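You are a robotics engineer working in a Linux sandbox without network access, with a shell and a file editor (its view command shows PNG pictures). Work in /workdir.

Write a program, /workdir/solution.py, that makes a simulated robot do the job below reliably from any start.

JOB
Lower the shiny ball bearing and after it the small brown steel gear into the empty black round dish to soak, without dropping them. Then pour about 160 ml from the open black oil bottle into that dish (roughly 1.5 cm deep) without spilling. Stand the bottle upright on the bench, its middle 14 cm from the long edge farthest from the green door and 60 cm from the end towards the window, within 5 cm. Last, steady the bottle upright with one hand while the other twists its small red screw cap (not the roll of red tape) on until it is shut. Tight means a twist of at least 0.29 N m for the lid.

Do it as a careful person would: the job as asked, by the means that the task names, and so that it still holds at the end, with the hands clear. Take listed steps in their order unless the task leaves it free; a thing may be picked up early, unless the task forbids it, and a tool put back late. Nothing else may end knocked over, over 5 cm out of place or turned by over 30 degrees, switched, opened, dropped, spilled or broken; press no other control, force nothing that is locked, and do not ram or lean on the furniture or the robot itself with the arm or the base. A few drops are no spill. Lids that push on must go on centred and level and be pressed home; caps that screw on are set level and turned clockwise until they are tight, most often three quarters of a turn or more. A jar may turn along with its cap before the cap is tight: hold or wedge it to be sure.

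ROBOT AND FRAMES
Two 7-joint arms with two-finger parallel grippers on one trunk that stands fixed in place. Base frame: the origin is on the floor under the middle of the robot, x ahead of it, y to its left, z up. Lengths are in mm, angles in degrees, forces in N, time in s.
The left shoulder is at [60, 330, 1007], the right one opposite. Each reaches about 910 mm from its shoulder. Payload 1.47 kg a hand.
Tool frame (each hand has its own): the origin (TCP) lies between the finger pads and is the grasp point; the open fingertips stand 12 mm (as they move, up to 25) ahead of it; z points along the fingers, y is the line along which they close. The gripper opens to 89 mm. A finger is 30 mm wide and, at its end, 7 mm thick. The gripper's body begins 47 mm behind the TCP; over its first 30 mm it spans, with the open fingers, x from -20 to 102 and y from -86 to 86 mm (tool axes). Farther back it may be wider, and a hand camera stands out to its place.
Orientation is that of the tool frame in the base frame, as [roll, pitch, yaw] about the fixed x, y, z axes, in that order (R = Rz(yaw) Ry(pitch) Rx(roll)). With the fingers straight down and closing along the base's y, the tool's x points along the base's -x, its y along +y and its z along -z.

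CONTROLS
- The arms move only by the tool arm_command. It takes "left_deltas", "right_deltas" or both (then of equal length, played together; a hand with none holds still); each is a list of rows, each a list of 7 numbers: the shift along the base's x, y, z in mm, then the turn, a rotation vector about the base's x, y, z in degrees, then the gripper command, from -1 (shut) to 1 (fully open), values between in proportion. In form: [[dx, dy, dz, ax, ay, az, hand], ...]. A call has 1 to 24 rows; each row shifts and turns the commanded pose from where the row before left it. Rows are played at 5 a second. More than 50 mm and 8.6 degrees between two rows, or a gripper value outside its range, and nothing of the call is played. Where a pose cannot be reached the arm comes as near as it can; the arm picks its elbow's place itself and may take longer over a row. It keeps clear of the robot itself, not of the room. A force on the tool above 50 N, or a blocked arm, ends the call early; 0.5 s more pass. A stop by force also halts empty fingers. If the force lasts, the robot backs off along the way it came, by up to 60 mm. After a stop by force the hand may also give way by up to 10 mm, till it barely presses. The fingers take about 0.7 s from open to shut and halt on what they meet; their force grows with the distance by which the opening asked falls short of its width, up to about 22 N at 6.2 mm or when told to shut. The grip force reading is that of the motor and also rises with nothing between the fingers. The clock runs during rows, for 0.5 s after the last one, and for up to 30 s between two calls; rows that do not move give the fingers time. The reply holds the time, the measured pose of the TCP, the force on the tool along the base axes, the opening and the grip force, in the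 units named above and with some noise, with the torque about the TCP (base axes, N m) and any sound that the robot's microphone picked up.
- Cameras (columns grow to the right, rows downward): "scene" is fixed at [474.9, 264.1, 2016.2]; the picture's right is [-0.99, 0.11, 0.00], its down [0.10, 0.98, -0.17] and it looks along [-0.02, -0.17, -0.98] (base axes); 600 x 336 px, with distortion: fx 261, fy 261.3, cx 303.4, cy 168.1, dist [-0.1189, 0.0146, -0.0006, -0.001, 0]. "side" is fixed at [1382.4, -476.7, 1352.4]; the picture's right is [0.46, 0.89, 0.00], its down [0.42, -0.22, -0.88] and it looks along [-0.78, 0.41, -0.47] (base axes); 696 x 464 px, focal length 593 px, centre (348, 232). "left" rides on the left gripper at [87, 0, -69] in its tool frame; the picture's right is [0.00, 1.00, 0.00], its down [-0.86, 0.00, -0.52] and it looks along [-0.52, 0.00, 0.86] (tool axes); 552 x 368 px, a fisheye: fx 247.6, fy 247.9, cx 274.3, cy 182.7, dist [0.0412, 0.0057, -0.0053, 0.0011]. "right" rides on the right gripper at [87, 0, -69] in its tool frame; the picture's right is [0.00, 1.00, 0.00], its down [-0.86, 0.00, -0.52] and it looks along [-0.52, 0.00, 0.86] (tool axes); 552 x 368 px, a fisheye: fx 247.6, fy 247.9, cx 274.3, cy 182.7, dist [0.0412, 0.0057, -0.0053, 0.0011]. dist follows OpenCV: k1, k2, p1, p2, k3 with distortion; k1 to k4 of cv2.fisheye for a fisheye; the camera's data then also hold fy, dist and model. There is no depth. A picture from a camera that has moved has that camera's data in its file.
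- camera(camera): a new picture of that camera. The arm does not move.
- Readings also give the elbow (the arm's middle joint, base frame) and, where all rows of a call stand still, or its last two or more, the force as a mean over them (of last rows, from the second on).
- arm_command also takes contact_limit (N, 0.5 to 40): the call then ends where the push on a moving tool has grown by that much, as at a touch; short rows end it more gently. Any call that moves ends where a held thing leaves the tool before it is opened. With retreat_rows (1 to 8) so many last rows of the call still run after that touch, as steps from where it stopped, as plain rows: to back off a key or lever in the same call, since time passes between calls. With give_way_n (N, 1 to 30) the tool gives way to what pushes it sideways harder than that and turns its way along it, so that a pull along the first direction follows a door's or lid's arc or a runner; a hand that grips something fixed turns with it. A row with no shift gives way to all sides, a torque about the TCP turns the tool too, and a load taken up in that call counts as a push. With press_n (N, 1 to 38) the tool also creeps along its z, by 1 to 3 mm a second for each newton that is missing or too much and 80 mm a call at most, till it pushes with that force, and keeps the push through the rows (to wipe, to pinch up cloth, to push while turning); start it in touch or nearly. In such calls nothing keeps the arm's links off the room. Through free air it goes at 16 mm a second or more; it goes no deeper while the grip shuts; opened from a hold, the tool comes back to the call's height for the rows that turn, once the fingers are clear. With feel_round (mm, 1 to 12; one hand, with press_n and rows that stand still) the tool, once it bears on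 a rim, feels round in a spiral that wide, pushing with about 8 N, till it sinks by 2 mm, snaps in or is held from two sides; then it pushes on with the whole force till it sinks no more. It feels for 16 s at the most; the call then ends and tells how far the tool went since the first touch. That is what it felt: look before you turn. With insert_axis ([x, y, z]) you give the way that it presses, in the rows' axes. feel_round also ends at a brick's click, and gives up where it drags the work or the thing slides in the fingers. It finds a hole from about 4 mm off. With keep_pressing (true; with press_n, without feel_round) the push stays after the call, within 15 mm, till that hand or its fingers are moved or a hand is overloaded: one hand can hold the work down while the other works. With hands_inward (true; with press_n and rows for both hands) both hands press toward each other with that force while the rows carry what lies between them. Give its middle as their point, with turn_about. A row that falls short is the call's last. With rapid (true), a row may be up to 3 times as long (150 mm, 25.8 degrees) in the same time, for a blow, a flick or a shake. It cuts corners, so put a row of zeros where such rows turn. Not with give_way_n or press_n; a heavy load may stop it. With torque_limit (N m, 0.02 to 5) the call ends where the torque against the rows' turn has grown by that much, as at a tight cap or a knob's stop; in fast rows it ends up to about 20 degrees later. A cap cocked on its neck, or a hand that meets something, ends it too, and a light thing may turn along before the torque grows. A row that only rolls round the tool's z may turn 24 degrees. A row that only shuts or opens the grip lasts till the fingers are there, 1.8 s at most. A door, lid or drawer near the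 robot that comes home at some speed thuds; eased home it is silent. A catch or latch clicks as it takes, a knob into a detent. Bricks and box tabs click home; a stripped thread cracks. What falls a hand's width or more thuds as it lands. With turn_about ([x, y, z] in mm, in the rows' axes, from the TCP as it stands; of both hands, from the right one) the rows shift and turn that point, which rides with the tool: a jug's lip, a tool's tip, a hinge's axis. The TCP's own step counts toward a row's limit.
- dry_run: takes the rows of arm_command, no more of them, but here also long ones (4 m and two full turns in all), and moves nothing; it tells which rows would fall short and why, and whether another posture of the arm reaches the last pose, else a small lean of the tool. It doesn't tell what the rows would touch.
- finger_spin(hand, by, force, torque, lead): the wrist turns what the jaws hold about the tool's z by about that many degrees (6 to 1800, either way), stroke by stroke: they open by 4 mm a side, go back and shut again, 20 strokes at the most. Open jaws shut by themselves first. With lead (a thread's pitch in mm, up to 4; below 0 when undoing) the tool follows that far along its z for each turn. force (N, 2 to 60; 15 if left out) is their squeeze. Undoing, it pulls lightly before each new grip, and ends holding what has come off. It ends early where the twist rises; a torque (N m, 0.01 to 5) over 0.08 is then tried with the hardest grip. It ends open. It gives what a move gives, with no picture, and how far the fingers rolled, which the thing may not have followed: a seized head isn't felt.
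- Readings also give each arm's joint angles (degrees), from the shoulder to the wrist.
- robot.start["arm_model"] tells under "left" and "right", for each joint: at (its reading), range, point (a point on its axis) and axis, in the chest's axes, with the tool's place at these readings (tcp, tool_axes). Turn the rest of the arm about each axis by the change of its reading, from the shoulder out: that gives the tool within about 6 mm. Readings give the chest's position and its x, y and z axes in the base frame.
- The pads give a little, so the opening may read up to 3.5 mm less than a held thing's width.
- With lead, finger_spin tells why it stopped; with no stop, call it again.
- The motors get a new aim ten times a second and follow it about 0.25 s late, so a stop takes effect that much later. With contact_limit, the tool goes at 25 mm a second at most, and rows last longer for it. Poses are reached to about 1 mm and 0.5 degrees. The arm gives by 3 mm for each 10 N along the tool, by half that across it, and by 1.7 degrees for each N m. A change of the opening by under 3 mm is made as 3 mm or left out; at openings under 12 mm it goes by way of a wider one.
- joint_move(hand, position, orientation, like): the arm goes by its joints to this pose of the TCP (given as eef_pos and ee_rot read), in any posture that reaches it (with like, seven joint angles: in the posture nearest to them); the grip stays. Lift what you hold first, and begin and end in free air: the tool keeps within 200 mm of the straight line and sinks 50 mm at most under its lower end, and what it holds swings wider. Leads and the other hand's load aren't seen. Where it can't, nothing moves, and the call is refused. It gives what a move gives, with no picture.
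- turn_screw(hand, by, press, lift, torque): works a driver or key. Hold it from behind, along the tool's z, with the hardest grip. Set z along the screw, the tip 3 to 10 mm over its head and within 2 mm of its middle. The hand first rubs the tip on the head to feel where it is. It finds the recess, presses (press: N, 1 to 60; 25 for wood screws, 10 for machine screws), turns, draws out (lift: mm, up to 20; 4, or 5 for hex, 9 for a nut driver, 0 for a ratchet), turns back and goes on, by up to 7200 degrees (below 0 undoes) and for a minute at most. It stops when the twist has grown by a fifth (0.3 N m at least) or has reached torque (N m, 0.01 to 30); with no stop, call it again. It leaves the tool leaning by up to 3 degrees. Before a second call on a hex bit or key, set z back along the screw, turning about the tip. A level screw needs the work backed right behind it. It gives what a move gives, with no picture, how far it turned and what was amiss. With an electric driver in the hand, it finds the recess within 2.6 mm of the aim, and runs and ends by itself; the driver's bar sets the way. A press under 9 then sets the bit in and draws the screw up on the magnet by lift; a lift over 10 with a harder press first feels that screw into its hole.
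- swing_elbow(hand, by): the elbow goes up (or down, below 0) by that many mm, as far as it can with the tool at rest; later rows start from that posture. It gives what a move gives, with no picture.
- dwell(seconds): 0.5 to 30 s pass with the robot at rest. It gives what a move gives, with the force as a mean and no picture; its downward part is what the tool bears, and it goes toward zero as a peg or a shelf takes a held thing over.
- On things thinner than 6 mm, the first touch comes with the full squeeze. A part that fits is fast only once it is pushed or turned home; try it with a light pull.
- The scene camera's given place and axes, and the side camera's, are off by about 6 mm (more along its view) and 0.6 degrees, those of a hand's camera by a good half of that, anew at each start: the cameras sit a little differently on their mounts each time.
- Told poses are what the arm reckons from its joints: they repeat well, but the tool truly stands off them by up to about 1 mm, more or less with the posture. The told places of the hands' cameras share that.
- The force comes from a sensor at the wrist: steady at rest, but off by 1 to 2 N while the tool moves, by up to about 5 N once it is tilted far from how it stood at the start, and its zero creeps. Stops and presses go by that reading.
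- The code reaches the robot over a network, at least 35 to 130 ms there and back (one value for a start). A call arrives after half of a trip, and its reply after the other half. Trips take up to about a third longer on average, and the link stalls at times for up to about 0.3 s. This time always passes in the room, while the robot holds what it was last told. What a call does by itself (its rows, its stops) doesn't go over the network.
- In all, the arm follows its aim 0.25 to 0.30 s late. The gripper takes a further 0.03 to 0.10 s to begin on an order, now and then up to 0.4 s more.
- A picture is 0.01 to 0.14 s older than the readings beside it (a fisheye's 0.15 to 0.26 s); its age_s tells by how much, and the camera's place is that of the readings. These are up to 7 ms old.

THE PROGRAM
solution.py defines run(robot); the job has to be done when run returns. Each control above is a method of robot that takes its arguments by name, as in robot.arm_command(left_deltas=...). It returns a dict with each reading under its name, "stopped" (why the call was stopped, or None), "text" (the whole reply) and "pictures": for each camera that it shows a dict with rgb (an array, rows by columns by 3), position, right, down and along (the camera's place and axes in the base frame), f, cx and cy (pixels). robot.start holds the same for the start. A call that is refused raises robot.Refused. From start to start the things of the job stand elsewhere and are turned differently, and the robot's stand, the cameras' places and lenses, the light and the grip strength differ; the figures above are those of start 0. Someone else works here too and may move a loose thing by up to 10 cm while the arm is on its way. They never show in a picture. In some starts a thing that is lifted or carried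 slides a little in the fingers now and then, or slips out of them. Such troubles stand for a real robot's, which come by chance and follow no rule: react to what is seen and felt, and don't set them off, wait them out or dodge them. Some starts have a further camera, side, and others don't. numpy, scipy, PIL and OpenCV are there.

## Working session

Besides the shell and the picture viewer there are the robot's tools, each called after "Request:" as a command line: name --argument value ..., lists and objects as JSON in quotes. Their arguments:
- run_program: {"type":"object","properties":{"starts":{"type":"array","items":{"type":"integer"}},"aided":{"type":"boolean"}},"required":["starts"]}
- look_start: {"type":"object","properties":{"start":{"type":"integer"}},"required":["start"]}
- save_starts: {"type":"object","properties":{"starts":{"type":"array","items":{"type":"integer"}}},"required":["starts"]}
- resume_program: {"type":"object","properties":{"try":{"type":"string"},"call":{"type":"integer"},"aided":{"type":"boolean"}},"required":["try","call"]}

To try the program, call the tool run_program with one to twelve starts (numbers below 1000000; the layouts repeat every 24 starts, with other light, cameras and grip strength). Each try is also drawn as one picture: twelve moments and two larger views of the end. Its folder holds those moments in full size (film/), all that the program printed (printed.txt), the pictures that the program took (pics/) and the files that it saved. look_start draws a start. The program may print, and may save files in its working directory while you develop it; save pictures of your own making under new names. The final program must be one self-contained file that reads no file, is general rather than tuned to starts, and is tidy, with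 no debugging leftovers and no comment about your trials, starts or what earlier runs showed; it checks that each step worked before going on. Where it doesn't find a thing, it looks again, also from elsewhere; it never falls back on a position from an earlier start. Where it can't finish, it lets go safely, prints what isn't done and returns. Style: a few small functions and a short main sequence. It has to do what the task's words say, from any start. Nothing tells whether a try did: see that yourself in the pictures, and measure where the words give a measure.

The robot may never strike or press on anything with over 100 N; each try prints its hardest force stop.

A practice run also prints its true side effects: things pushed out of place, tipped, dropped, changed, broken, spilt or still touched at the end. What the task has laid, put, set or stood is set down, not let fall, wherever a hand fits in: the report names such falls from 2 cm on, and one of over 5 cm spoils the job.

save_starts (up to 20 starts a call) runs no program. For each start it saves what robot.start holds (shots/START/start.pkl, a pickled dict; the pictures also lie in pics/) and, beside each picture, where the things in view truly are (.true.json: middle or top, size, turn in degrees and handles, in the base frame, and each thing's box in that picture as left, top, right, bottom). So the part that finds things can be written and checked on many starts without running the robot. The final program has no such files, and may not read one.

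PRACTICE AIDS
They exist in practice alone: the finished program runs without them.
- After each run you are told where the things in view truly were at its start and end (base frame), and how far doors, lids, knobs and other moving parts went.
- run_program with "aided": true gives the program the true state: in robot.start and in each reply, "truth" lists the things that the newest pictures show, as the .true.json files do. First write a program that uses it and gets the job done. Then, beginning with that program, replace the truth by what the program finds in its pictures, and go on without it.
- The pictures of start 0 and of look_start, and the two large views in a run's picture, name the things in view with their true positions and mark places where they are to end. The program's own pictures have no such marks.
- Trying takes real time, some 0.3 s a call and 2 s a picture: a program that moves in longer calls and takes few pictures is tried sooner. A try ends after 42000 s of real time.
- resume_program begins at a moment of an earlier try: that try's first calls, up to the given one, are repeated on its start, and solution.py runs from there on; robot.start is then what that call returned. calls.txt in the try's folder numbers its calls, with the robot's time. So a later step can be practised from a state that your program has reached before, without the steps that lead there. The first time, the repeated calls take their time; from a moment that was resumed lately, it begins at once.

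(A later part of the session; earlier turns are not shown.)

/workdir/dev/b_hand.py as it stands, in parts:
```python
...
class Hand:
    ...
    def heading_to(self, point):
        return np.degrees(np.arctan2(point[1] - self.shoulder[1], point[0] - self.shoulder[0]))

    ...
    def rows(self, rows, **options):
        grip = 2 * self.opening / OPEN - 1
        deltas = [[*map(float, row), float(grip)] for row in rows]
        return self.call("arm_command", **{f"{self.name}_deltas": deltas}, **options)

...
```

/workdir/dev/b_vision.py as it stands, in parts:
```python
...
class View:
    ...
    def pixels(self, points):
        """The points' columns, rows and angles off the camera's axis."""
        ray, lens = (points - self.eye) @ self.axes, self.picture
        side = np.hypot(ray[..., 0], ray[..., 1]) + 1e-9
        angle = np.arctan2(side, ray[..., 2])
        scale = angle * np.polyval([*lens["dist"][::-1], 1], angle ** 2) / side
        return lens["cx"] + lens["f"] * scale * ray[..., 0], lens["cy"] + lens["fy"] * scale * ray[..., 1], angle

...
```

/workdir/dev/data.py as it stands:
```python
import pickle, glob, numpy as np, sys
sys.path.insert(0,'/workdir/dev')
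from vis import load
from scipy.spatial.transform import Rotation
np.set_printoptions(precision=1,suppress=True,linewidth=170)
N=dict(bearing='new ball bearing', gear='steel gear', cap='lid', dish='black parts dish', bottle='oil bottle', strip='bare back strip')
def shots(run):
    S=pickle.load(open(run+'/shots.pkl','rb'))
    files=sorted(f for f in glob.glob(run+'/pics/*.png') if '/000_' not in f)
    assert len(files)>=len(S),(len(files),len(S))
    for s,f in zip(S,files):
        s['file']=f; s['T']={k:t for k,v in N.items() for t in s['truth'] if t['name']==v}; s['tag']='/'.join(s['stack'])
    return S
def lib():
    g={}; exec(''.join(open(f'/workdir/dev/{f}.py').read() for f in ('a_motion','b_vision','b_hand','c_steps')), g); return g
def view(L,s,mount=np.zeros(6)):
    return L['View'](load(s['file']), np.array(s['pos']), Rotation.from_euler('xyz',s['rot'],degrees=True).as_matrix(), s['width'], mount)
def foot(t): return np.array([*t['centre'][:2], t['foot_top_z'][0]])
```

Request:
run_program --starts '[20,21,23,2,3,5,8,9,11,12,13,15]' --aided true

```text
start 20: the program ran to its end; ended at 635 s after 485 calls; force stops 0; side effects: none; picture: runs/016_start20/film.png
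truly, at the start (base frame, mm): new ball bearing middle [561.0, -2.0, 755.0], turned 137.0 degrees; black parts dish middle [805.0, -127.0, 773.0], turned -178.0 degrees; steel gear middle [503.0, -281.0, 756.0], turned -161.0 degrees; oil bottle middle [548.0, 344.0, 861.0], turned -148.0 degrees; bare back strip top [580.0, 100.0, 750.0], turned 90.0 degrees; lid middle [550.0, -150.0, 761.0], turned 90.0 degrees
truly, at the end (base frame, mm): new ball bearing middle [827.0, -121.0, 759.0], turned 119.0 degrees; black parts dish middle [805.0, -127.0, 773.0], turned -178.0 degrees; steel gear middle [787.0, -132.0, 760.0], turned -150.0 degrees; oil bottle middle [592.0, 0.0, 861.0], turned 141.0 degrees; bare back strip top [580.0, 100.0, 750.0], turned 90.0 degrees; tester dial middle [874.0, 535.0, 788.0], turned to 0.0 degrees (shut 0.0, open 110.0); yellow tester middle [860.0, 535.0, 766.0], turned 90.0 degrees; cooler motor shaft middle [893.0, 358.0, 810.0], turned to -0.0 degrees (shut 0.0, open 360.0); red test probe middle [830.0, 598.0, 756.0], turned -180.0 degrees
truly, parts that move: tester dial turns from 0 (shut) to 110 (open) degrees: 0 at the start, 0 to 0 on the way, 0 at the end; cooler motor shaft turns from 0 (shut) to 360 (open) degrees: -0 at the start, -0 to -0 on the way, -0 at the end
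Poured about 163 ml.

start 21: the program ran to its end; ended at 669 s after 488 calls; force stops 0; side effects: none; picture: runs/016_start21/film.png
truly, at the start (base frame, mm): new ball bearing middle [535.0, -77.0, 755.0], turned -76.0 degrees; black parts dish middle [818.0, -145.0, 773.0], turned -143.0 degrees; steel gear middle [635.0, -347.0, 756.0], turned -79.0 degrees; oil bottle middle [683.0, 263.0, 861.0], turned -49.0 degrees; bare back strip top [630.0, 100.0, 750.0], turned 90.0 degrees
truly, at the end (base frame, mm): new ball bearing middle [840.0, -140.0, 759.0], turned -91.0 degrees; black parts dish middle [818.0, -145.0, 773.0], turned -143.0 degrees; steel gear middle [800.0, -150.0, 760.0], turned -63.0 degrees; oil bottle middle [644.0, 2.0, 861.0], turned 140.0 degrees; bare back strip top [630.0, 100.0, 750.0], turned 90.0 degrees
truly, parts that move: cooler motor shaft turns from 0 (shut) to 360 (open) degrees: -0 at the start, -0 to -0 on the way, -0 at the end; tester dial turns from 0 (shut) to 110 (open) degrees: 0 at the start, 0 to 0 on the way, 0 at the end
Poured about 156 ml.

start 23: the program ran to its end; ended at 663 s after 488 calls; force stops 0; side effects: none; picture: runs/016_start23/film.png
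truly, at the start (base frame, mm): new ball bearing middle [586.0, -182.0, 755.0], turned -23.0 degrees; black parts dish middle [850.0, 0.0, 773.0], turned 90.0 degrees; steel gear middle [750.0, -281.0, 756.0], turned 23.0 degrees; oil bottle middle [669.0, 229.0, 861.0], turned -52.0 degrees; bare back strip top [680.0, 100.0, 750.0], turned 90.0 degrees
truly, at the end (base frame, mm): new ball bearing middle [870.0, 8.0, 759.0], turned -18.0 degrees; black parts dish middle [850.0, 0.0, 773.0], turned 90.0 degrees; steel gear middle [833.0, -6.0, 760.0], turned 41.0 degrees; oil bottle middle [688.0, -1.0, 861.0], turned -38.0 degrees; bare back strip top [680.0, 100.0, 750.0], turned 90.0 degrees
truly, parts that move: cooler motor shaft turns from 0 (shut) to 360 (open) degrees: -0 at the start, -0 to -0 on the way, -0 at the end; tester dial turns from 0 (shut) to 110 (open) degrees: 0 at the start, 0 to 0 on the way, 0 at the end
Poured about 167 ml.

start 2: the program ran to its end; ended at 683 s after 487 calls; force stops 0; side effects: none; picture: runs/016_start2/film.png
truly, at the start (base frame, mm): new ball bearing middle [695.0, 114.0, 755.0], turned 92.0 degrees; black parts dish middle [819.0, -201.0, 773.0], turned 101.0 degrees; steel gear middle [661.0, -294.0, 756.0], turned -74.0 degrees; oil bottle middle [637.0, 334.0, 861.0], turned -37.0 degrees; bare back strip top [630.0, 100.0, 750.0], turned 90.0 degrees
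truly, at the end (base frame, mm): new ball bearing middle [843.0, -197.0, 759.0], turned 66.0 degrees; black parts dish middle [819.0, -201.0, 773.0], turned 101.0 degrees; steel gear middle [804.0, -203.0, 760.0], turned -67.0 degrees; oil bottle middle [640.0, -1.0, 861.0], turned -39.0 degrees; bare back strip top [630.0, 100.0, 750.0], turned 90.0 degrees
truly, parts that move: cooler motor shaft turns from 0 (shut) to 360 (open) degrees: -0 at the start, -0 to -0 on the way, -0 at the end; tester dial turns from 0 (shut) to 110 (open) degrees: 0 at the start, 0 to 0 on the way, 0 at the end
Poured about 168 ml.

start 3: the program ran to its end; ended at 667 s after 489 calls; force stops 0; side effects: none; picture: runs/016_start3/film.png
truly, at the start (base frame, mm): new ball bearing middle [572.0, -245.0, 755.0], turned 172.0 degrees; black parts dish middle [846.0, -194.0, 773.0], turned 7.0 degrees; steel gear middle [520.0, -94.0, 756.0], turned -15.0 degrees; oil bottle middle [700.0, 265.0, 861.0], turned -152.0 degrees; bare back strip top [630.0, 100.0, 750.0], turned 90.0 degrees; lid middle [600.0, -150.0, 761.0], turned 90.0 degrees
truly, at the end (base frame, mm): new ball bearing middle [870.0, -189.0, 759.0], turned 173.0 degrees; black parts dish middle [846.0, -194.0, 773.0], turned 7.0 degrees; steel gear middle [830.0, -196.0, 760.0], turned -33.0 degrees; oil bottle middle [642.0, 1.0, 861.0], turned 139.0 degrees; bare back strip top [630.0, 100.0, 750.0], turned 90.0 degrees
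truly, parts that move: cooler motor shaft turns from 0 (shut) to 360 (open) degrees: -0 at the start, -0 to -0 on the way, -0 at the end; tester dial turns from 0 (shut) to 110 (open) degrees: 0 at the start, 0 to 0 on the way, 0 at the end
Poured about 157 ml.

start 5: the program ran to its end; ended at 650 s after 485 calls; force stops 0; side effects: none; picture: runs/016_start5/film.png
truly, at the start (base frame, mm): new ball bearing middle [632.0, 79.0, 755.0], turned -177.0 degrees; black parts dish middle [851.0, -58.0, 773.0], turned -57.0 degrees; steel gear middle [657.0, -201.0, 756.0], turned 93.0 degrees; oil bottle middle [713.0, 371.0, 861.0], turned 122.0 degrees; bare back strip top [630.0, 150.0, 750.0], turned 90.0 degrees
truly, at the end (base frame, mm): new ball bearing middle [874.0, -50.0, 759.0], turned 166.0 degrees; black parts dish middle [851.0, -58.0, 773.0], turned -57.0 degrees; steel gear middle [837.0, -64.0, 760.0], turned 95.0 degrees; oil bottle middle [643.0, 49.0, 861.0], turned -34.0 degrees; bare back strip top [630.0, 150.0, 750.0], turned 90.0 degrees; lid middle [643.0, 49.0, 966.0], turned -113.0 degrees
truly, parts that move: cooler motor shaft turns from 0 (shut) to 360 (open) degrees: -0 at the start, -0 to -0 on the way, -0 at the end; tester dial turns from 0 (shut) to 110 (open) degrees: 0 at the start, 0 to 0 on the way, 0 at the end
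Poured about 156 ml.

start 8: the program ran to its end; ended at 668 s after 502 calls; force stops 0; side effects: none; picture: runs/016_start8/film.png
truly, at the start (base frame, mm): new ball bearing middle [649.0, -391.0, 755.0], turned 155.0 degrees; black parts dish middle [792.0, -173.0, 773.0], turned -15.0 degrees; steel gear middle [599.0, -25.0, 756.0], turned 3.0 degrees; oil bottle middle [490.0, 24.0, 861.0], turned -96.0 degrees; bare back strip top [580.0, 50.0, 750.0], turned 90.0 degrees
truly, at the end (base frame, mm): new ball bearing middle [816.0, -166.0, 759.0], turned 173.0 degrees; black parts dish middle [792.0, -173.0, 773.0], turned -15.0 degrees; steel gear middle [778.0, -175.0, 760.0], turned -14.0 degrees; oil bottle middle [588.0, -53.0, 861.0], turned 134.0 degrees; bare back strip top [580.0, 50.0, 750.0], turned 90.0 degrees; tester dial middle [874.0, 485.0, 788.0], turned to 0.0 degrees (shut 0.0, open 110.0); lid middle [588.0, -53.0, 966.0], turned -112.0 degrees; yellow tester middle [860.0, 485.0, 766.0], turned 90.0 degrees; red test probe middle [830.0, 548.0, 756.0], turned -180.0 degrees; black test probe middle [830.0, 572.0, 756.0], turned -180.0 degrees
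truly, parts that move: tester dial turns from 0 (shut) to 110 (open) degrees: 0 at the start, 0 to 0 on the way, 0 at the end; cooler motor shaft turns from 0 (shut) to 360 (open) degrees: -0 at the start, -0 to -0 on the way, -0 at the end
Poured about 150 ml.

start 9: the program ran to its end; ended at 661 s after 485 calls; force stops 0; side effects: none; picture: runs/016_start9/film.png
truly, at the start (base frame, mm): new ball bearing middle [680.0, -176.0, 755.0], turned 87.0 degrees; black parts dish middle [837.0, -193.0, 773.0], turned -127.0 degrees; steel gear middle [528.0, -178.0, 756.0], turned 26.0 degrees; oil bottle middle [678.0, 86.0, 861.0], turned 119.0 degrees; bare back strip top [630.0, 50.0, 750.0], turned 90.0 degrees
truly, at the end (base frame, mm): new ball bearing middle [860.0, -188.0, 759.0], turned 84.0 degrees; black parts dish middle [837.0, -193.0, 773.0], turned -127.0 degrees; steel gear middle [819.0, -196.0, 760.0], turned 18.0 degrees; oil bottle middle [641.0, -47.0, 861.0], turned -43.0 degrees; bare back strip top [630.0, 50.0, 750.0], turned 90.0 degrees; lid middle [641.0, -47.0, 966.0], turned -111.0 degrees
truly, parts that move: tester dial turns from 0 (shut) to 110 (open) degrees: 0 at the start, 0 to 0 on the way, 0 at the end; cooler motor shaft turns from 0 (shut) to 360 (open) degrees: -0 at the start, -0 to -0 on the way, -0 at the end
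Poured about 163 ml.

start 11: the program ran to its end; ended at 694 s after 488 calls; force stops 0; side effects: none; picture: runs/016_start11/film.png
truly, at the start (base frame, mm): new ball bearing middle [626.0, 56.0, 755.0], turned -135.0 degrees; black parts dish middle [800.0, 50.0, 773.0], turned 90.0 degrees; steel gear middle [594.0, -217.0, 756.0], turned 68.0 degrees; oil bottle middle [582.0, 345.0, 861.0], turned 79.0 degrees; bare back strip top [630.0, 150.0, 750.0], turned 90.0 degrees; lid middle [600.0, -100.0, 761.0], turned 90.0 degrees
truly, at the end (base frame, mm): new ball bearing middle [822.0, 61.0, 759.0], turned -141.0 degrees; black parts dish middle [800.0, 50.0, 773.0], turned 90.0 degrees; steel gear middle [786.0, 44.0, 760.0], turned 84.0 degrees; oil bottle middle [635.0, 47.0, 861.0], turned -36.0 degrees; bare back strip top [630.0, 150.0, 750.0], turned 90.0 degrees; lid middle [635.0, 47.0, 966.0], turned -113.0 degrees
truly, parts that move: cooler motor shaft turns from 0 (shut) to 360 (open) degrees: -0 at the start, -0 to -0 on the way, -0 at the end; tester dial turns from 0 (shut) to 110 (open) degrees: 0 at the start, 0 to 0 on the way, 0 at the end
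Poured about 145 ml.

start 12: the program ran to its end; ended at 647 s after 485 calls; force stops 0; side effects: none; picture: runs/016_start12/film.png
truly, at the start (base frame, mm): new ball bearing middle [604.0, -307.0, 755.0], turned 173.0 degrees; black parts dish middle [839.0, -157.0, 773.0], turned 47.0 degrees; steel gear middle [707.0, -316.0, 756.0], turned -112.0 degrees; oil bottle middle [729.0, 312.0, 861.0], turned -133.0 degrees; bare back strip top [630.0, 50.0, 750.0], turned 90.0 degrees; lid middle [600.0, -200.0, 761.0], turned 90.0 degrees
truly, at the end (base frame, mm): new ball bearing middle [862.0, -151.0, 759.0], turned -178.0 degrees; black parts dish middle [839.0, -157.0, 773.0], turned 47.0 degrees; steel gear middle [823.0, -160.0, 760.0], turned -100.0 degrees; oil bottle middle [642.0, -48.0, 861.0], turned 138.0 degrees; bare back strip top [630.0, 50.0, 750.0], turned 90.0 degrees; lid middle [642.0, -48.0, 966.0], turned -111.0 degrees
truly, parts that move: tester dial turns from 0 (shut) to 110 (open) degrees: 0 at the start, 0 to 0 on the way, 0 at the end; cooler motor shaft turns from 0 (shut) to 360 (open) degrees: -0 at the start, -0 to -0 on the way, -0 at the end
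Poured about 147 ml.

start 13: the program ran to its end; ended at 683 s after 502 calls; force stops 0; side effects: none; picture: runs/016_start13/film.png
truly, at the start (base frame, mm): new ball bearing middle [735.0, -9.0, 755.0], turned -135.0 degrees; black parts dish middle [839.0, -147.0, 773.0], turned -176.0 degrees; steel gear middle [580.0, -285.0, 756.0], turned 89.0 degrees; oil bottle middle [720.0, 143.0, 861.0], turned 170.0 degrees; bare back strip top [630.0, 100.0, 750.0], turned 90.0 degrees
truly, at the end (base frame, mm): new ball bearing middle [865.0, -141.0, 759.0], turned -150.0 degrees; black parts dish middle [839.0, -147.0, 773.0], turned -176.0 degrees; steel gear middle [827.0, -150.0, 760.0], turned 96.0 degrees; oil bottle middle [641.0, -9.0, 861.0], turned 141.0 degrees; bare back strip top [630.0, 100.0, 750.0], turned 90.0 degrees
truly, parts that move: cooler motor shaft turns from 0 (shut) to 360 (open) degrees: -0 at the start, -0 to -0 on the way, -0 at the end; tester dial turns from 0 (shut) to 110 (open) degrees: 0 at the start, 0 to 0 on the way, 0 at the end
Poured about 147 ml.

start 15: the program ran to its end; ended at 673 s after 485 calls; force stops 0; side effects: none; picture: runs/016_start15/film.png
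truly, at the start (base frame, mm): new ball bearing middle [736.0, -301.0, 755.0], turned -126.0 degrees; black parts dish middle [809.0, -39.0, 773.0], turned -82.0 degrees; steel gear middle [677.0, -150.0, 756.0], turned 20.0 degrees; oil bottle middle [613.0, 308.0, 861.0], turned 56.0 degrees; bare back strip top [630.0, 100.0, 750.0], turned 90.0 degrees
truly, at the end (base frame, mm): new ball bearing middle [831.0, -30.0, 759.0], turned -107.0 degrees; black parts dish middle [809.0, -39.0, 773.0], turned -82.0 degrees; steel gear middle [795.0, -45.0, 760.0], turned 25.0 degrees; oil bottle middle [646.0, -5.0, 861.0], turned -38.0 degrees; bare back strip top [630.0, 100.0, 750.0], turned 90.0 degrees
truly, parts that move: cooler motor shaft turns from 0 (shut) to 360 (open) degrees: -0 at the start, -0 to -0 on the way, -0 at the end; tester dial turns from 0 (shut) to 110 (open) degrees: 0 at the start, 0 to 0 on the way, 0 at the end
Poured about 151 ml.
```

```bash
cd /workdir; for s in 20 21 23 2 3 5 8 9 11 12 13 15; do echo "== $s: $(grep -E '^(WEIGHT|POUR|FAIL|Trace)' runs/016_start$s/log.txt | tr '\n' ' ')"; done; python3 dev/t_cap2.py 016 2>&1 | tail -40
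```

```text
== 20: WEIGHT 2.82 POUR 99.56 WEIGHT 1.32 
== 21: WEIGHT 2.54 POUR 101.82 WEIGHT 1.11 
== 23: WEIGHT 2.9 POUR 99.11 WEIGHT 1.36 
== 2: WEIGHT 2.84 POUR 99.46 WEIGHT 1.3 
== 3: WEIGHT 2.75 POUR 99.93 WEIGHT 1.31 
== 5: WEIGHT 2.78 POUR 99.8 WEIGHT 1.34 
== 8: WEIGHT 2.99 POUR 98.59 WEIGHT 1.61 
== 9: WEIGHT 2.71 POUR 100.31 WEIGHT 1.2 
== 11: WEIGHT 2.53 POUR 101.9 WEIGHT 1.2 
== 12: WEIGHT 3.14 POUR 97.71 WEIGHT 1.79 
== 13: WEIGHT 2.73 POUR 100.09 WEIGHT 1.38 
== 15: WEIGHT 2.62 POUR 101.07 WEIGHT 1.24 
11 capseen [-0.5  0.7] picktrack [ 0.3 -0.3 -0.1] inhand [-0.  -0.3] mouth [0.2 1. ] track [0.4 0.2] end-cmd [ 1. -1.] regrip [ 1.2 -1.2]
12 capseen [0.2 0.7] picktrack [ 0.2 -0.2 -0.1] inhand [-0.7 -0.2] mouth [0.5 0.7] track [ 0.3 -0.1] end-cmd [ 0.3 -0.1] regrip [0. 0.]
13 capseen [-0.2 -0.5] picktrack [ 0.4  1.1 -0.4] inhand [-0.2  1.2] mouth [ 0.4 -0.4] track [ 0.1 -0.3] end-cmd [-0.9 -1.8] regrip [-0.4 -1.6]
15 capseen [-0.5 -1.9] picktrack [ 0.4  0.  -0.9] inhand [1.4 1.3] mouth [-2.1 -0.8] track [ 0.1 -0.3] end-cmd [ 0.1 -0.3] regrip [ 0.3 -0.7]
t2 capseen [0.1 0.4] picktrack [-0.2 -1.1 -0.2] inhand [-0.4 -0.5] mouth [0.8 0.1] track [-0.5 -0.1] end-cmd [-0.5 -0.1] regrip [-0.1  0.4]
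20 capseen [-0.7 -0.7] picktrack [ 0.3 -0.2  0.3] inhand [ 0.3 -0.1] mouth [-1.6  0.4] track [-0.   0.2] end-cmd [-0.   0.2] regrip [0.2 0.1]
21 capseen [ 0.2 -0.6] picktrack [ 0.8 -0.8 -0.8] inhand [-0.8 -0.3] mouth [-1.4  0. ] track [1.  0.4] end-cmd [3.4 0.7] regrip [3.7 0.3]
23 capseen [-0.4 -0.1] picktrack [-0.4  0.3 -0.4] inhand [ 0.4 -0.1] mouth [-0.8  0.6] track [ 0.9 -0.1] end-cmd [ 2.8 -1.9] regrip [ 2.5 -1.9]
t3 capseen [1.3 0.5] picktrack [-0.8 -0.1 -0.6] inhand [-0.7 -0.3] mouth [ 1.5 -0.9] track [ 1.1 -0.3] end-cmd [-1.5  1.2] regrip [-2.   0.9]
t5 capseen [-0.5 -0. ] picktrack [-0.2  0.2  0.5] inhand [0.1 0.1] mouth [ 0.6 -0.1] track [-0.2 -0. ] end-cmd [-0.2 -0. ] regrip [1.1 0.1]
t8 capseen [-0.3  0.7] picktrack [ 0.7  0.1 -0.6] inhand [-1.5 -1.2] mouth [0.2 1.1] track [ 0.7 -0. ] end-cmd [ 0.7 -0. ] regrip [ 0.5 -0.1]
t9 capseen [-0.9  0.4] picktrack [ 0.8 -0.1 -0.5] inhand [ 0.8 -0.6] mouth [-0.7  1. ] track [ 0.  -1.4] end-cmd [ 0.  -1.4] regrip [ 0.1 -1. ]
```

View /workdir/runs/016_start11/film.png

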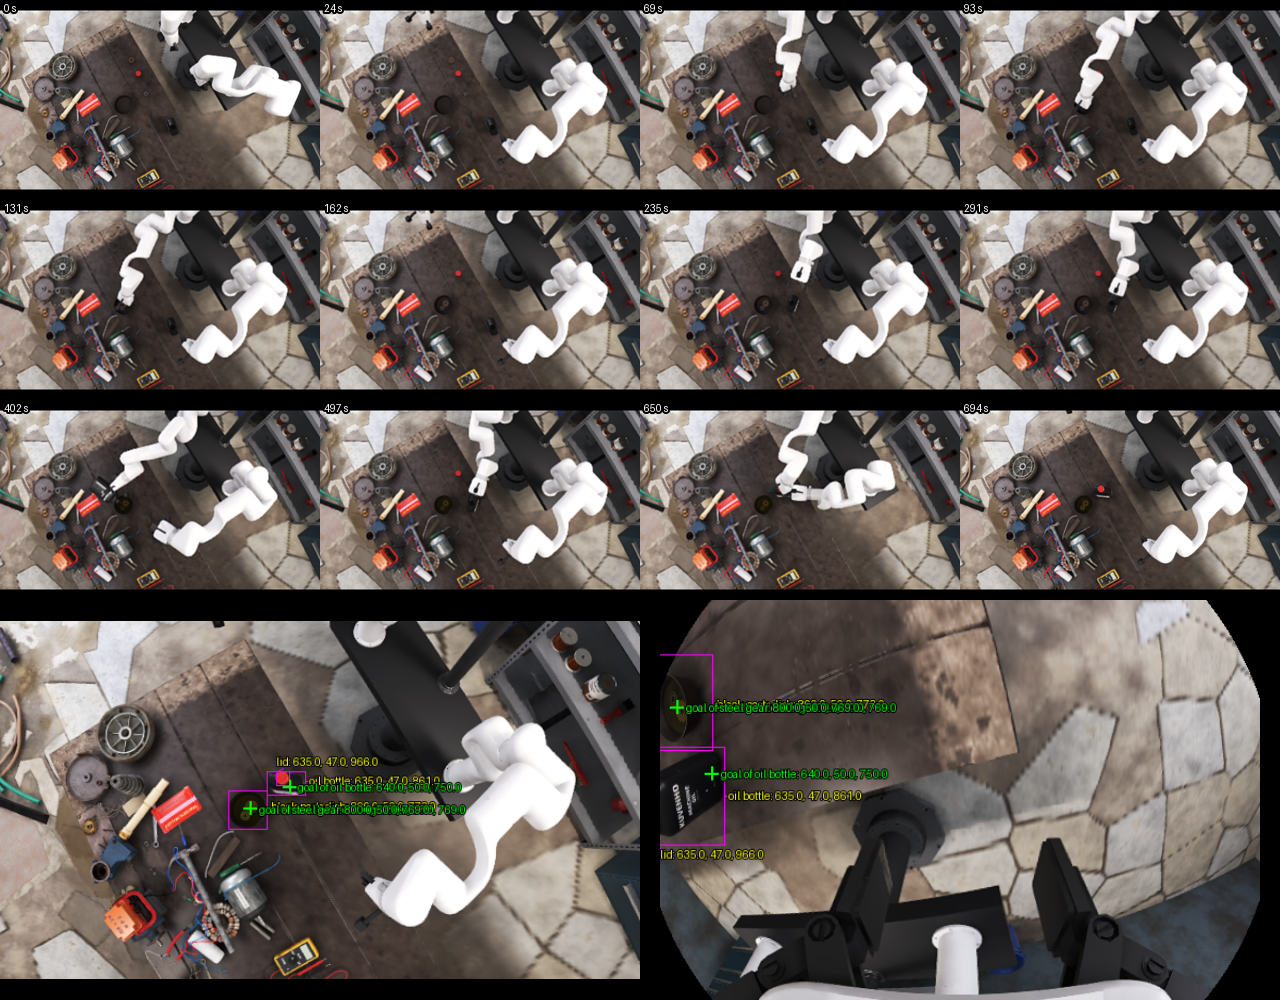

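```bash
cd /workdir; ls runs/016_start11; head -c 600 runs/016_start11/calls.txt; echo; grep -E "tilt_bottle|WEIGHT|POUR" runs/016_start11/log.txt | cut -c1-220; echo; grep -E "tilt_bottle|WEIGHT|POUR" runs/016_start2/log.txt | cut -c1-220
```

```text
calls.txt
film
film.png
log.txt
pics
printed.txt
shots.pkl
solution.py
1 3.6 s joint_move
2 7.0 s joint_move
3 7.9 s arm_command
4 9.1 s arm_command
5 10.2 s dwell
6 10.3 s camera
7 11.8 s arm_command
8 12.9 s dwell
9 13.0 s camera
10 15.3 s arm_command
11 16.4 s dwell
12 16.5 s camera
13 17.9 s arm_command
14 19.0 s dwell
15 19.1 s camera
16 21.5 s joint_move
17 22.4 s arm_command
18 23.8 s arm_command
19 24.9 s dwell
20 25.0 s camera
21 26.5 s arm_command
22 27.6 s dwell
23 27.7 s camera
24 30.0 s arm_command
25 31.1 s dwell
26 31.2 s camera
27 32.7 s arm_command
28 33.8 s dwell
29 33.9 s camera
30 35.3 s joint_move
31 52.5 s arm_command
32 57.1 s arm_command
3
WEIGHT 2.53
283 rt684 t376.9 r pour_oil/pour/tilt_bottle p 823.6 -70.6 922.0 F 0.1 -0.4 -2.5 M 0.09 0.08 0.03 w 56.4 q 8 53 3 73 -67 -14 4
287 rt803 t383.7 r pour_oil/pour/tilt_bottle p 830.9 -82.6 870.4 F 0.0 0.0 -3.0 M 0.03 0.01 0.02 w 56.4 q 48 71 -59 78 -34 -23 -8
288 rt1531 t389.1 r pour_oil/pour/tilt_bottle p 831.0 -79.6 868.4 F 0.3 -0.1 -2.9 M 0.0 0.01 0.0 w 56.4 q 52 74 -64 79 -31 -21 -10
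289 rt2538 t394.6 r pour_oil/pour/tilt_bottle p 828.6 -74.8 873.1 F 0.3 0.1 -2.2 M -0.03 -0.05 -0.03 w 56.4 q 56 78 -70 80 -29 -19 -12
290 rt2787 t395.9 r pour_oil/pour/tilt_bottle p 827.7 -74.5 873.8 F 0.2 -0.1 -2.1 M -0.03 -0.09 0.0 w 56.4 q 57 79 -70 80 -29 -19 -12
292 rt4288 t408.1 r pour_oil/pour/tilt_bottle p 797.4 0.6 921.2 F -0.1 -0.1 -1.1 M -0.01 -0.02 -0.01 w 56.4 q -17 77 56 76 -59 -13 -6
POUR 101.9
WEIGHT 1.2

WEIGHT 2.84
284 rt697 t380.9 r pour_oil/pour/tilt_bottle p 808.4 -327.0 921.6 F 0.1 -0.4 -3.1 M 0.14 0.05 0.05 w 56.1 q -9 41 2 99 -35 -24 -29
288 rt847 t388.8 r pour_oil/pour/tilt_bottle p 813.0 -338.0 868.6 F -0.1 0.1 -3.0 M 0.04 0.09 0.0 w 56.1 q 31 57 -41 100 -2 -30 -55
289 rt1641 t394.3 r pour_oil/pour/tilt_bottle p 811.8 -334.5 866.6 F -0.3 -0.3 -2.7 M 0.03 0.08 0.03 w 56.1 q 37 61 -47 100 2 -29 -58
290 rt2681 t399.4 r pour_oil/pour/tilt_bottle p 811.7 -330.8 870.2 F 0.0 -0.4 -1.8 M 0.01 0.05 0.04 w 56.1 q 41 65 -52 101 6 -28 -60
292 rt4108 t410.7 r pour_oil/pour/tilt_bottle p 805.0 -246.2 920.0 F 0.5 -0.7 -1.7 M 0.05 0.0 0.09 w 56.1 q -35 61 41 94 -50 -29 -2
POUR 99.46
WEIGHT 1.3
```

```bash
cd /workdir; for s in 20 21 23 2 3 5 8 9 11 12 13 15; do echo "== $s"; grep -E "twist_cap" runs/016_start$s/log.txt | grep -iE "stop|torque|twist " | sed -E 's/rt[0-9]+ //; s/ q [-0-9 ]+/ /' | cut -c1-260 | tail -3; done; grep -hE "^SEE" runs/016_*/log.txt | awk '{for(i=1;i<=NF;i++) if($i=="moved" && ($(i+1)=="None" || $(i+1)+0>14)) print}' | cut -c1-200; grep -hiE "sound|heard|crack|thud" runs/016_*/log.txt | cut -c1-250 | head
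```

```text
== 20
472 t615.6 r cap_bottle/twist_cap p 587.8 -2.6 985.0 F -1.1 1.0 0.9 M -0.05 -0.09 -0.18 w 39.2 stopped in row 16 (right hand): the torque grew by the amount asked; the commanded pose is now the measured one
476 t620.5 r cap_bottle/twist_cap p 590.1 -5.3 985.5 F -1.1 1.0 1.2 M -0.05 -0.11 -0.47 w 39.2 stopped in row 3 (right hand): the torque grew by the amount asked; the commanded pose is now the measured one
== 21
475 t648.8 r cap_bottle/twist_cap p 643.4 1.7 983.3 F -0.6 0.3 0.0 M 0.07 -0.07 -0.1 w 39.0 stopped in row 16 (right hand): the torque grew by the amount asked; the commanded pose is now the measured one
479 t654.2 r cap_bottle/twist_cap p 643.6 2.3 983.4 F -0.1 0.0 0.8 M -0.03 -0.01 -0.38 w 39.0 stopped in row 3 (right hand): the torque grew by the amount asked; the commanded pose is now the measured one
== 23
475 t642.7 r cap_bottle/twist_cap p 685.6 -1.9 984.1 F -0.9 0.6 -0.2 M 0.0 0.04 -0.06 w 39.3 stopped in row 16 (right hand): the torque grew by the amount asked; the commanded pose is now the measured one
479 t648.4 r cap_bottle/twist_cap p 688.1 -2.8 984.5 F 0.1 0.8 0.0 M 0.01 -0.03 -0.31 w 39.3 stopped in row 3 (right hand): the torque grew by the amount asked; the commanded pose is now the measured one
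== 2
474 t661.8 r cap_bottle/twist_cap p 636.8 -1.0 985.6 F -0.3 -0.3 -0.5 M 0.08 -0.02 -0.09 w 39.3 stopped in row 16 (right hand): the torque grew by the amount asked; the commanded pose is now the measured one
478 t667.2 r cap_bottle/twist_cap p 638.4 -3.1 985.7 F 0.4 0.1 -0.4 M 0.07 -0.06 -0.46 w 39.3 stopped in row 3 (right hand): the torque grew by the amount asked; the commanded pose is now the measured one
== 3
476 t647.8 r cap_bottle/twist_cap p 639.0 0.1 983.7 F -0.9 -0.9 0.1 M 0.01 -0.15 -0.08 w 39.3 stopped in row 16 (right hand): the torque grew by the amount asked; the commanded pose is now the measured one
480 t652.9 r cap_bottle/twist_cap p 640.9 -2.7 983.7 F -1.2 0.5 -0.2 M -0.08 -0.07 -0.38 w 39.3 stopped in row 3 (right hand): the torque grew by the amount asked; the commanded pose is now the measured one
== 5
472 t629.8 r cap_bottle/twist_cap p 640.3 47.9 985.9 F 0.5 0.2 1.1 M 0.01 -0.01 -0.19 w 39.2 stopped in row 16 (right hand): the torque grew by the amount asked; the commanded pose is now the measured one
476 t635.5 r cap_bottle/twist_cap p 642.5 47.0 985.9 F -0.1 1.0 0.7 M -0.02 0.01 -0.31 w 39.2 stopped in row 3 (right hand): the torque grew by the amount asked; the commanded pose is now the measured one
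== 8
489 t647.6 r cap_bottle/twist_cap p 583.6 -53.9 983.2 F -0.6 1.1 0.8 M -0.07 -0.06 -0.21 w 39.2 stopped in row 16 (right hand): the torque grew by the amount asked; the commanded pose is now the measured one
493 t652.8 r cap_bottle/twist_cap p 585.7 -55.8 983.4 F -0.1 0.6 0.4 M 0.0 -0.07 -0.43 w 39.2 stopped in row 3 (right hand): the torque grew by the amount asked; the commanded pose is now the measured one
== 9
472 t641.3 r cap_bottle/twist_cap p 637.6 -48.0 983.8 F 0.1 -0.1 0.4 M 0.07 0.01 -0.2 w 39.2 stopped in row 16 (right hand): the torque grew by the amount asked; the commanded pose is now the measured one
476 t646.4 r cap_bottle/twist_cap p 639.5 -49.8 984.0 F 0.8 -0.1 0.2 M 0.05 0.04 -0.4 w 39.6 stopped in row 3 (right hand): the torque grew by the amount asked; the commanded pose is now the measured one
== 11
475 t673.5 r cap_bottle/twist_cap p 631.8 46.3 983.2 F 0.3 0.8 -0.1 M -0.05 0.0 -0.09 w 39.2 stopped in row 16 (right hand): the torque grew by the amount asked; the commanded pose is now the measured one
479 t679.6 r cap_bottle/twist_cap p 634.1 44.2 983.3 F 0.3 1.2 0.2 M -0.07 0.01 -0.28 w 39.2 stopped in row 3 (right hand): the torque grew by the amount asked; the commanded pose is now the measured one
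== 12
472 t626.9 r cap_bottle/twist_cap p 638.3 -49.0 984.2 F -0.9 0.5 0.4 M -0.01 -0.03 -0.23 w 39.2 stopped in row 16 (right hand): the torque grew by the amount asked; the commanded pose is now the measured one
476 t632.8 r cap_bottle/twist_cap p 640.0 -52.1 984.1 F -1.1 -0.1 0.2 M 0.03 -0.09 -0.45 w 39.5 stopped in row 3 (right hand): the torque grew by the amount asked; the commanded pose is now the measured one
== 13
489 t663.0 r cap_bottle/twist_cap p 637.5 -11.4 982.4 F 0.8 1.8 -0.3 M -0.11 -0.01 -0.25 w 39.1 stopped in row 16 (right hand): the torque grew by the amount asked; the commanded pose is now the measured one
493 t668.3 r cap_bottle/twist_cap p 639.9 -13.4 983.6 F -0.5 1.2 0.3 M -0.05 -0.03 -0.5 w 39.1 stopped in row 3 (right hand): the torque grew by the amount asked; the commanded pose is now the measured one
== 15
472 t652.0 r cap_bottle/twist_cap p 642.6 -7.9 983.5 F 0.3 -0.2 -0.4 M 0.11 0.02 -0.12 w 39.1 stopped in row 16 (right hand): the torque grew by the amount asked; the commanded pose is now the measured one
476 t657.3 r cap_bottle/twist_cap p 644.6 -10.4 983.6 F 0.5 -0.1 0.2 M 0.03 0.05 -0.42 w 39.1 stopped in row 3 (right hand): the torque grew by the amount asked; the commanded pose is now the measured one
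SEE cap_bottle/grasp_body/spot bottle 0.77 [580.27  11.64 750.  ] moved 15.45 err [-13.7   6.6] tyaw 140.0 tilt 0 z 750.0
SEE cap_bottle/seat_cap/spot bottle 0.95 [5.908e+02 7.400e-01 7.500e+02] moved 15.16 err [-2.2 -0.3] tyaw 142.0 tilt 0 z 750.0
```

```bash
cd /workdir; grep -hE "^SEE" runs/016_*/log.txt | awk '$3!="" && $2!="outline"{k=$2" "$3; n[k]++; v=$4+0; if(!(k in m)||v<m[k])m[k]=v; s[k]+=v} END{for(k in n) printf "%s n=%d min=%.2f mean=%.2f\n",k,n[k],m[k],s[k]/n[k]}' | sort; grep -hE "^SURVEY" runs/016_*/log.txt | awk '$2!="outline" && $2!="bench"{k=$2; n[k]++; v=$3+0; if(!(k in m)||v<m[k])m[k]=v; s[k]+=v} END{for(k in n) printf "%s n=%d min=%.2f mean=%.2f\n",k,n[k],m[k],s[k]/n[k]}'; grep -hE "^SEE outline" runs/016_*/log.txt | sort -k3 -n | head -4
```

```text
cap_bottle/grasp_body/spot bottle n=12 min=0.77 mean=0.91
cap_bottle/pick/spot cap n=12 min=0.88 mean=0.93
cap_bottle/seat_cap/spot bottle n=24 min=0.93 mean=0.95
carry_to_dish/spot_dish/spot dish n=48 min=0.78 mean=0.84
lower_part/carry_to_dish/spot bearing n=24 min=0.98 mean=0.99
lower_part/carry_to_dish/spot gear n=12 min=0.85 mean=0.88
lower_part/pick/calibrate bearing n=60 min=0.97 mean=0.98
lower_part/pick/spot bearing n=12 min=0.97 mean=0.98
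lower_part/pick/spot gear n=12 min=0.90 mean=0.94
pour/watch_dish/spot dish n=12 min=0.75 mean=0.81
shift_bottle/carry_by_neck/calibrate bottle n=60 min=0.81 mean=0.92
shift_bottle/carry_by_neck/spot bottle n=52 min=0.87 mean=0.97
take_bottle/grasp_body/spot bottle n=12 min=0.98 mean=0.98
cap n=24 min=0.76 mean=0.80
dish n=24 min=0.61 mean=0.73
gear n=12 min=0.85 mean=0.89
bearing n=12 min=0.70 mean=0.88
SEE outline 0.39 [634.58  48.17 750.  ] -36.01 err [-1.4  0.2] tyaw -33.0 tilt 0 z 750.0
SEE outline 0.41 [6.8725e+02 7.0000e-02 7.5000e+02] -38.18 err [-0.7  0.1] tyaw -36.0 tilt 0 z 750.0
SEE outline 0.49 [623.83  61.42 750.  ] 39.57 err [-2.2  0.4] tyaw 38.0 tilt 0 z 750.0
SEE outline 0.53 [627.57 108.88 750.  ] 43.59 err [-0.4 -1.1] tyaw -137.0 tilt 0 z 750.0
```

```bash
cd /workdir; cat > dev/t_body.py <<'E'
import sys; sys.path.insert(0,'dev')
from data import *
import cv2
L=lib(); out=[]
for run in sys.argv[1:]:
    S=shots('runs/'+run); m={h:[s['mount'] for s in S if s['cam']==h][-1] for h in ('left','right')}
    s=[s for s in S if 'cap_bottle/grasp_body/spot' in s['tag']][-1]
    V=view(L,s,m[s['cam']]); f=foot(s['T']['bottle']); im=cv2.imread(s['file']); im=np.uint8(255*(im/255.)**0.6)
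    im=cv2.resize(im,None,fx=1.15,fy=1.15,interpolation=cv2.INTER_CUBIC)
    u,v,_=V.pixels(f+[0,0,211]); cv2.circle(im,(int(u*1.15),int(v*1.15)),2,(0,0,255),-1)
    cv2.putText(im,run,(2,14),0,.5,(255,255,0)); out.append(im); print(run,s['pos'],s['rot'],V.eye-f)
cv2.imwrite('v_body.png',np.vstack([np.hstack(out[:2]),np.hstack(out[2:])]))
E
python3 dev/t_body.py 016_start20 016_start11 016_start23 016_start2
```

```text
016_start20 [525.0, 62.1, 1007.7] [-177.9, -75.1, -41.8] [-103.3   83.9  358. ]
016_start11 [561.3, 96.5, 1007.6] [179.8, -75.1, -33.9] [-109.3   75.9  361.9]
016_start23 [616.2, 51.3, 1007.7] [178.9, -75.1, -34.6] [-106.2   76.7  359.1]
016_start2 [568.9, 53.5, 1007.8] [-179.7, -75.0, -37.8] [-107.9   82.   359. ]
```

View /workdir/v_body.png

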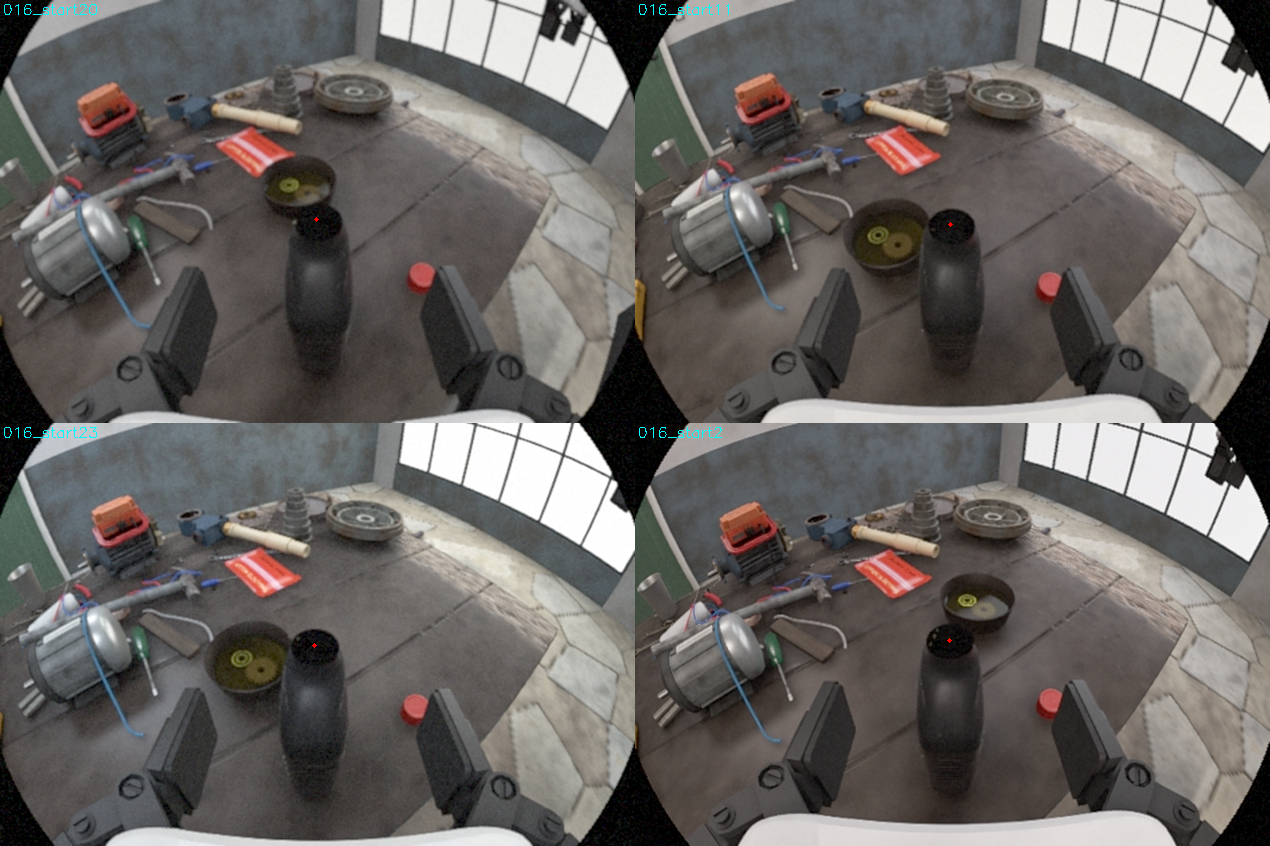

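```bash
cd /workdir; cat > dev/t_body2.py <<'E'
import sys,time; sys.path.insert(0,'dev')
from data import *
L=lib(); q=L['quarter']
class R: start={}
B=L['Bench'](R); rows=[]
for run in sorted(glob.glob('runs/01[456]_*')):
    S=shots(run); m={h:[s['mount'] for s in S if s['cam']==h][-1] for h in ('left','right')}
    for s in S:
        if 'grasp_body/spot' not in s['tag'] or m[s['cam']] is None: continue
        V=view(L,s,m[s['cam']]); t=s['T']['bottle']; f=foot(t)
        p=L['find_near'](V,B.bottle,f+[3,-2,0],30)
        if p is None: print(run,'none'); continue
        ax=L['turn'](L['UP'],L['Hand'](R,s['cam']).heading_to(f))
        t0=time.time(); a=L['fit_bottle']([V],p,range(0,180,6),0); b=L['fit_bottle']([V],p,range(0,180,10),10); t1=time.time()-t0
        off=[L['fit_bottle']([V],f+d,range(0,180,10),10)[0] for d in ([50,0,0],[0,-50,0])] if len(rows)%6==0 else [0]
        rows.append([s['cam']=='left',*((p-f)@ax)[:2],a[0],q(a[2]-t['yaw']),b[0],*((b[1]-f)@ax)[:2],q(b[2]-t['yaw']),max(off),t1])
        r=rows[-1]
        if abs(r[1])>4 or abs(r[4])>4 or r[3]<.45 or abs(r[8])>4: print(run,np.round(r,2).tolist())
A=np.array(rows); np.set_printoptions(precision=2)
for k in (0,1):
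    X=A[A[:,0]==k]; print(len(X)); print(X.min(0)); print(X.mean(0)); print(X.max(0))
E
python3 dev/t_body2.py
```

```text
runs/014_start81 [0.0, -1.73, -1.6, 0.56, -2.0, 0.78, -12.36, -1.11, 7.0, 0.31, 0.17]
runs/014_start83 [0.0, -3.16, -0.95, 0.58, 1.0, 0.74, -14.91, -1.87, 5.5, 0.0, 0.17]
runs/014_start84 [0.0, -0.58, -0.8, 0.5, 0.0, 0.64, -14.94, -2.18, -6.5, 0.0, 0.16]
runs/014_start84 [1.0, -0.64, -0.13, 0.61, 0.0, 0.75, -11.34, 1.68, -5.0, 0.0, 0.17]
runs/014_start85 [0.0, -1.46, 0.18, 0.45, 6.5, 0.75, -11.34, -0.64, 5.0, 0.26, 0.16]
runs/014_start86 [0.0, -0.72, -1.2, 0.61, 1.0, 0.76, -10.25, -1.39, 5.0, 0.0, 0.16]
runs/014_start86 [1.0, -1.96, -0.73, 0.68, -2.5, 0.77, -13.23, 2.73, -5.0, 0.0, 0.16]
runs/014_start87 [0.0, 1.07, -0.69, 0.54, -0.5, 0.73, -13.29, -1.7, 7.5, 0.0, 0.16]
runs/014_start87 [1.0, 1.17, 0.14, 0.6, 0.0, 0.68, -11.1, 0.9, -8.0, 0.0, 0.16]
runs/014_start89 [1.0, 0.96, 0.45, 0.58, 1.0, 0.67, -9.67, 2.61, -6.0, 0.0, 0.16]
runs/014_start90 [0.0, -1.56, -0.08, 0.56, 1.0, 0.76, -11.24, -1.17, 5.5, 0.0, 0.17]
runs/014_start91 [0.0, 0.48, 0.71, 0.54, 2.0, 0.76, -9.13, -0.26, 5.5, 0.0, 0.16]
runs/015_start1 [0.0, -1.45, 0.6, 0.51, 2.0, 0.76, -11.75, -0.63, 6.5, 0.3, 0.17]
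runs/015_start1 [1.0, -1.42, 0.31, 0.71, -1.0, 0.8, -11.37, 1.37, 5.0, 0.0, 0.17]
runs/015_start10 [0.0, -1.71, 2.54, 0.51, 1.5, 0.72, -12.68, 0.85, 6.0, 0.0, 0.17]
runs/015_start10 [1.0, -0.75, 0.81, 0.57, 1.5, 0.75, -10.99, 1.56, 5.5, 0.0, 0.17]
runs/015_start25 [0.0, -0.06, 0.35, 0.58, 0.0, 0.73, -14.58, -1.32, 7.0, 0.0, 0.17]
runs/015_start25 [1.0, -1.34, -0.26, 0.74, -0.5, 0.79, -11.72, 1.01, 5.5, 0.0, 0.18]
runs/016_start11 [0.0, -1.01, 1.44, 0.61, 0.0, 0.8, -10.63, 0.47, 4.5, 0.38, 0.17]
runs/016_start11 [1.0, -1.35, -0.42, 0.4, -1.5, 0.61, -12.38, 0.12, -9.0, 0.0, 0.17]
runs/016_start12 [1.0, -1.32, -1.39, 0.55, -3.5, 0.71, -12.12, -0.05, -8.0, 0.0, 0.17]
runs/016_start13 [1.0, -1.4, -0.49, 0.67, 0.0, 0.7, -13.15, 1.14, -6.0, 0.0, 0.17]
runs/016_start15 [0.0, -2.25, -0.9, 0.62, 0.0, 0.75, -13.12, -1.43, 6.0, 0.35, 0.16]
runs/016_start15 [1.0, -2.7, -0.03, 0.52, -0.5, 0.63, -15.68, 2.55, 19.0, 0.0, 0.16]
runs/016_start2 [0.0, 0.0, 0.55, 0.58, 0.0, 0.75, -9.81, -0.73, 4.5, 0.0, 0.16]
runs/016_start20 [0.0, -1.58, -0.54, 0.54, -1.0, 0.76, -11.7, -1.13, 7.5, 0.0, 0.16]
runs/016_start20 [1.0, -15.15, -1.49, 0.7, 5.0, 0.77, -13.9, -0.34, 3.5, 0.0, 0.17]
runs/016_start21 [0.0, -1.02, -0.64, 0.53, 1.0, 0.73, -12.31, -1.59, 5.0, 0.4, 0.17]
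runs/016_start23 [0.0, -1.56, 0.54, 0.55, 1.5, 0.8, -11.17, 0.84, -5.5, 0.0, 0.17]
runs/016_start23 [1.0, -0.73, -0.29, 0.41, -2.5, 0.65, -10.28, -0.03, -0.5, 0.0, 0.17]
runs/016_start3 [0.0, 0.66, 0.42, 0.58, 2.0, 0.74, -10.35, -0.79, 6.5, 0.0, 0.17]
runs/016_start5 [0.0, -1.29, 0.61, 0.63, 0.0, 0.77, -10.95, 0.09, 5.0, 0.32, 0.17]
runs/016_start5 [1.0, -0.73, -1.07, 0.68, -0.5, 0.78, -13.51, 1.67, -5.0, 0.0, 0.17]
runs/016_start8 [0.0, -1.25, 3.35, 0.61, 1.0, 0.77, -14.31, 1.4, 6.0, 0.0, 0.16]
runs/016_start8 [1.0, -1.67, 0.51, 0.57, -1.0, 0.69, -12.3, 2.69, -6.0, 0.0, 0.16]
runs/016_start9 [0.0, -1.67, 1.7, 0.48, 2.0, 0.73, -12.5, 0.68, 7.0, 0.0, 0.16]
runs/016_start9 [1.0, -1.4, 1.95, 0.66, -0.5, 0.78, -13.2, 4.25, -5.0, 0.0, 0.16]
24
[  0.    -3.16  -1.6    0.45  -2.5    0.64 -14.94  -2.18  -6.5    0.     0.16]
[  0.    -1.04   0.25   0.56   0.58   0.75 -11.9   -0.62   4.65   0.11   0.17]
[ 0.    1.07  3.35  0.63  6.5   0.8  -9.13  1.4   7.5   0.44  0.17]
24
[  1.   -15.15  -1.49   0.4   -3.5    0.61 -15.68  -1.33  -9.     0.     0.16]
[  1.    -1.39  -0.15   0.63  -0.52   0.73 -10.26   1.19  -1.08   0.     0.17]
[ 1.    2.7   1.95  0.76  5.    0.8   6.17  4.25 19.    0.    0.18]
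```

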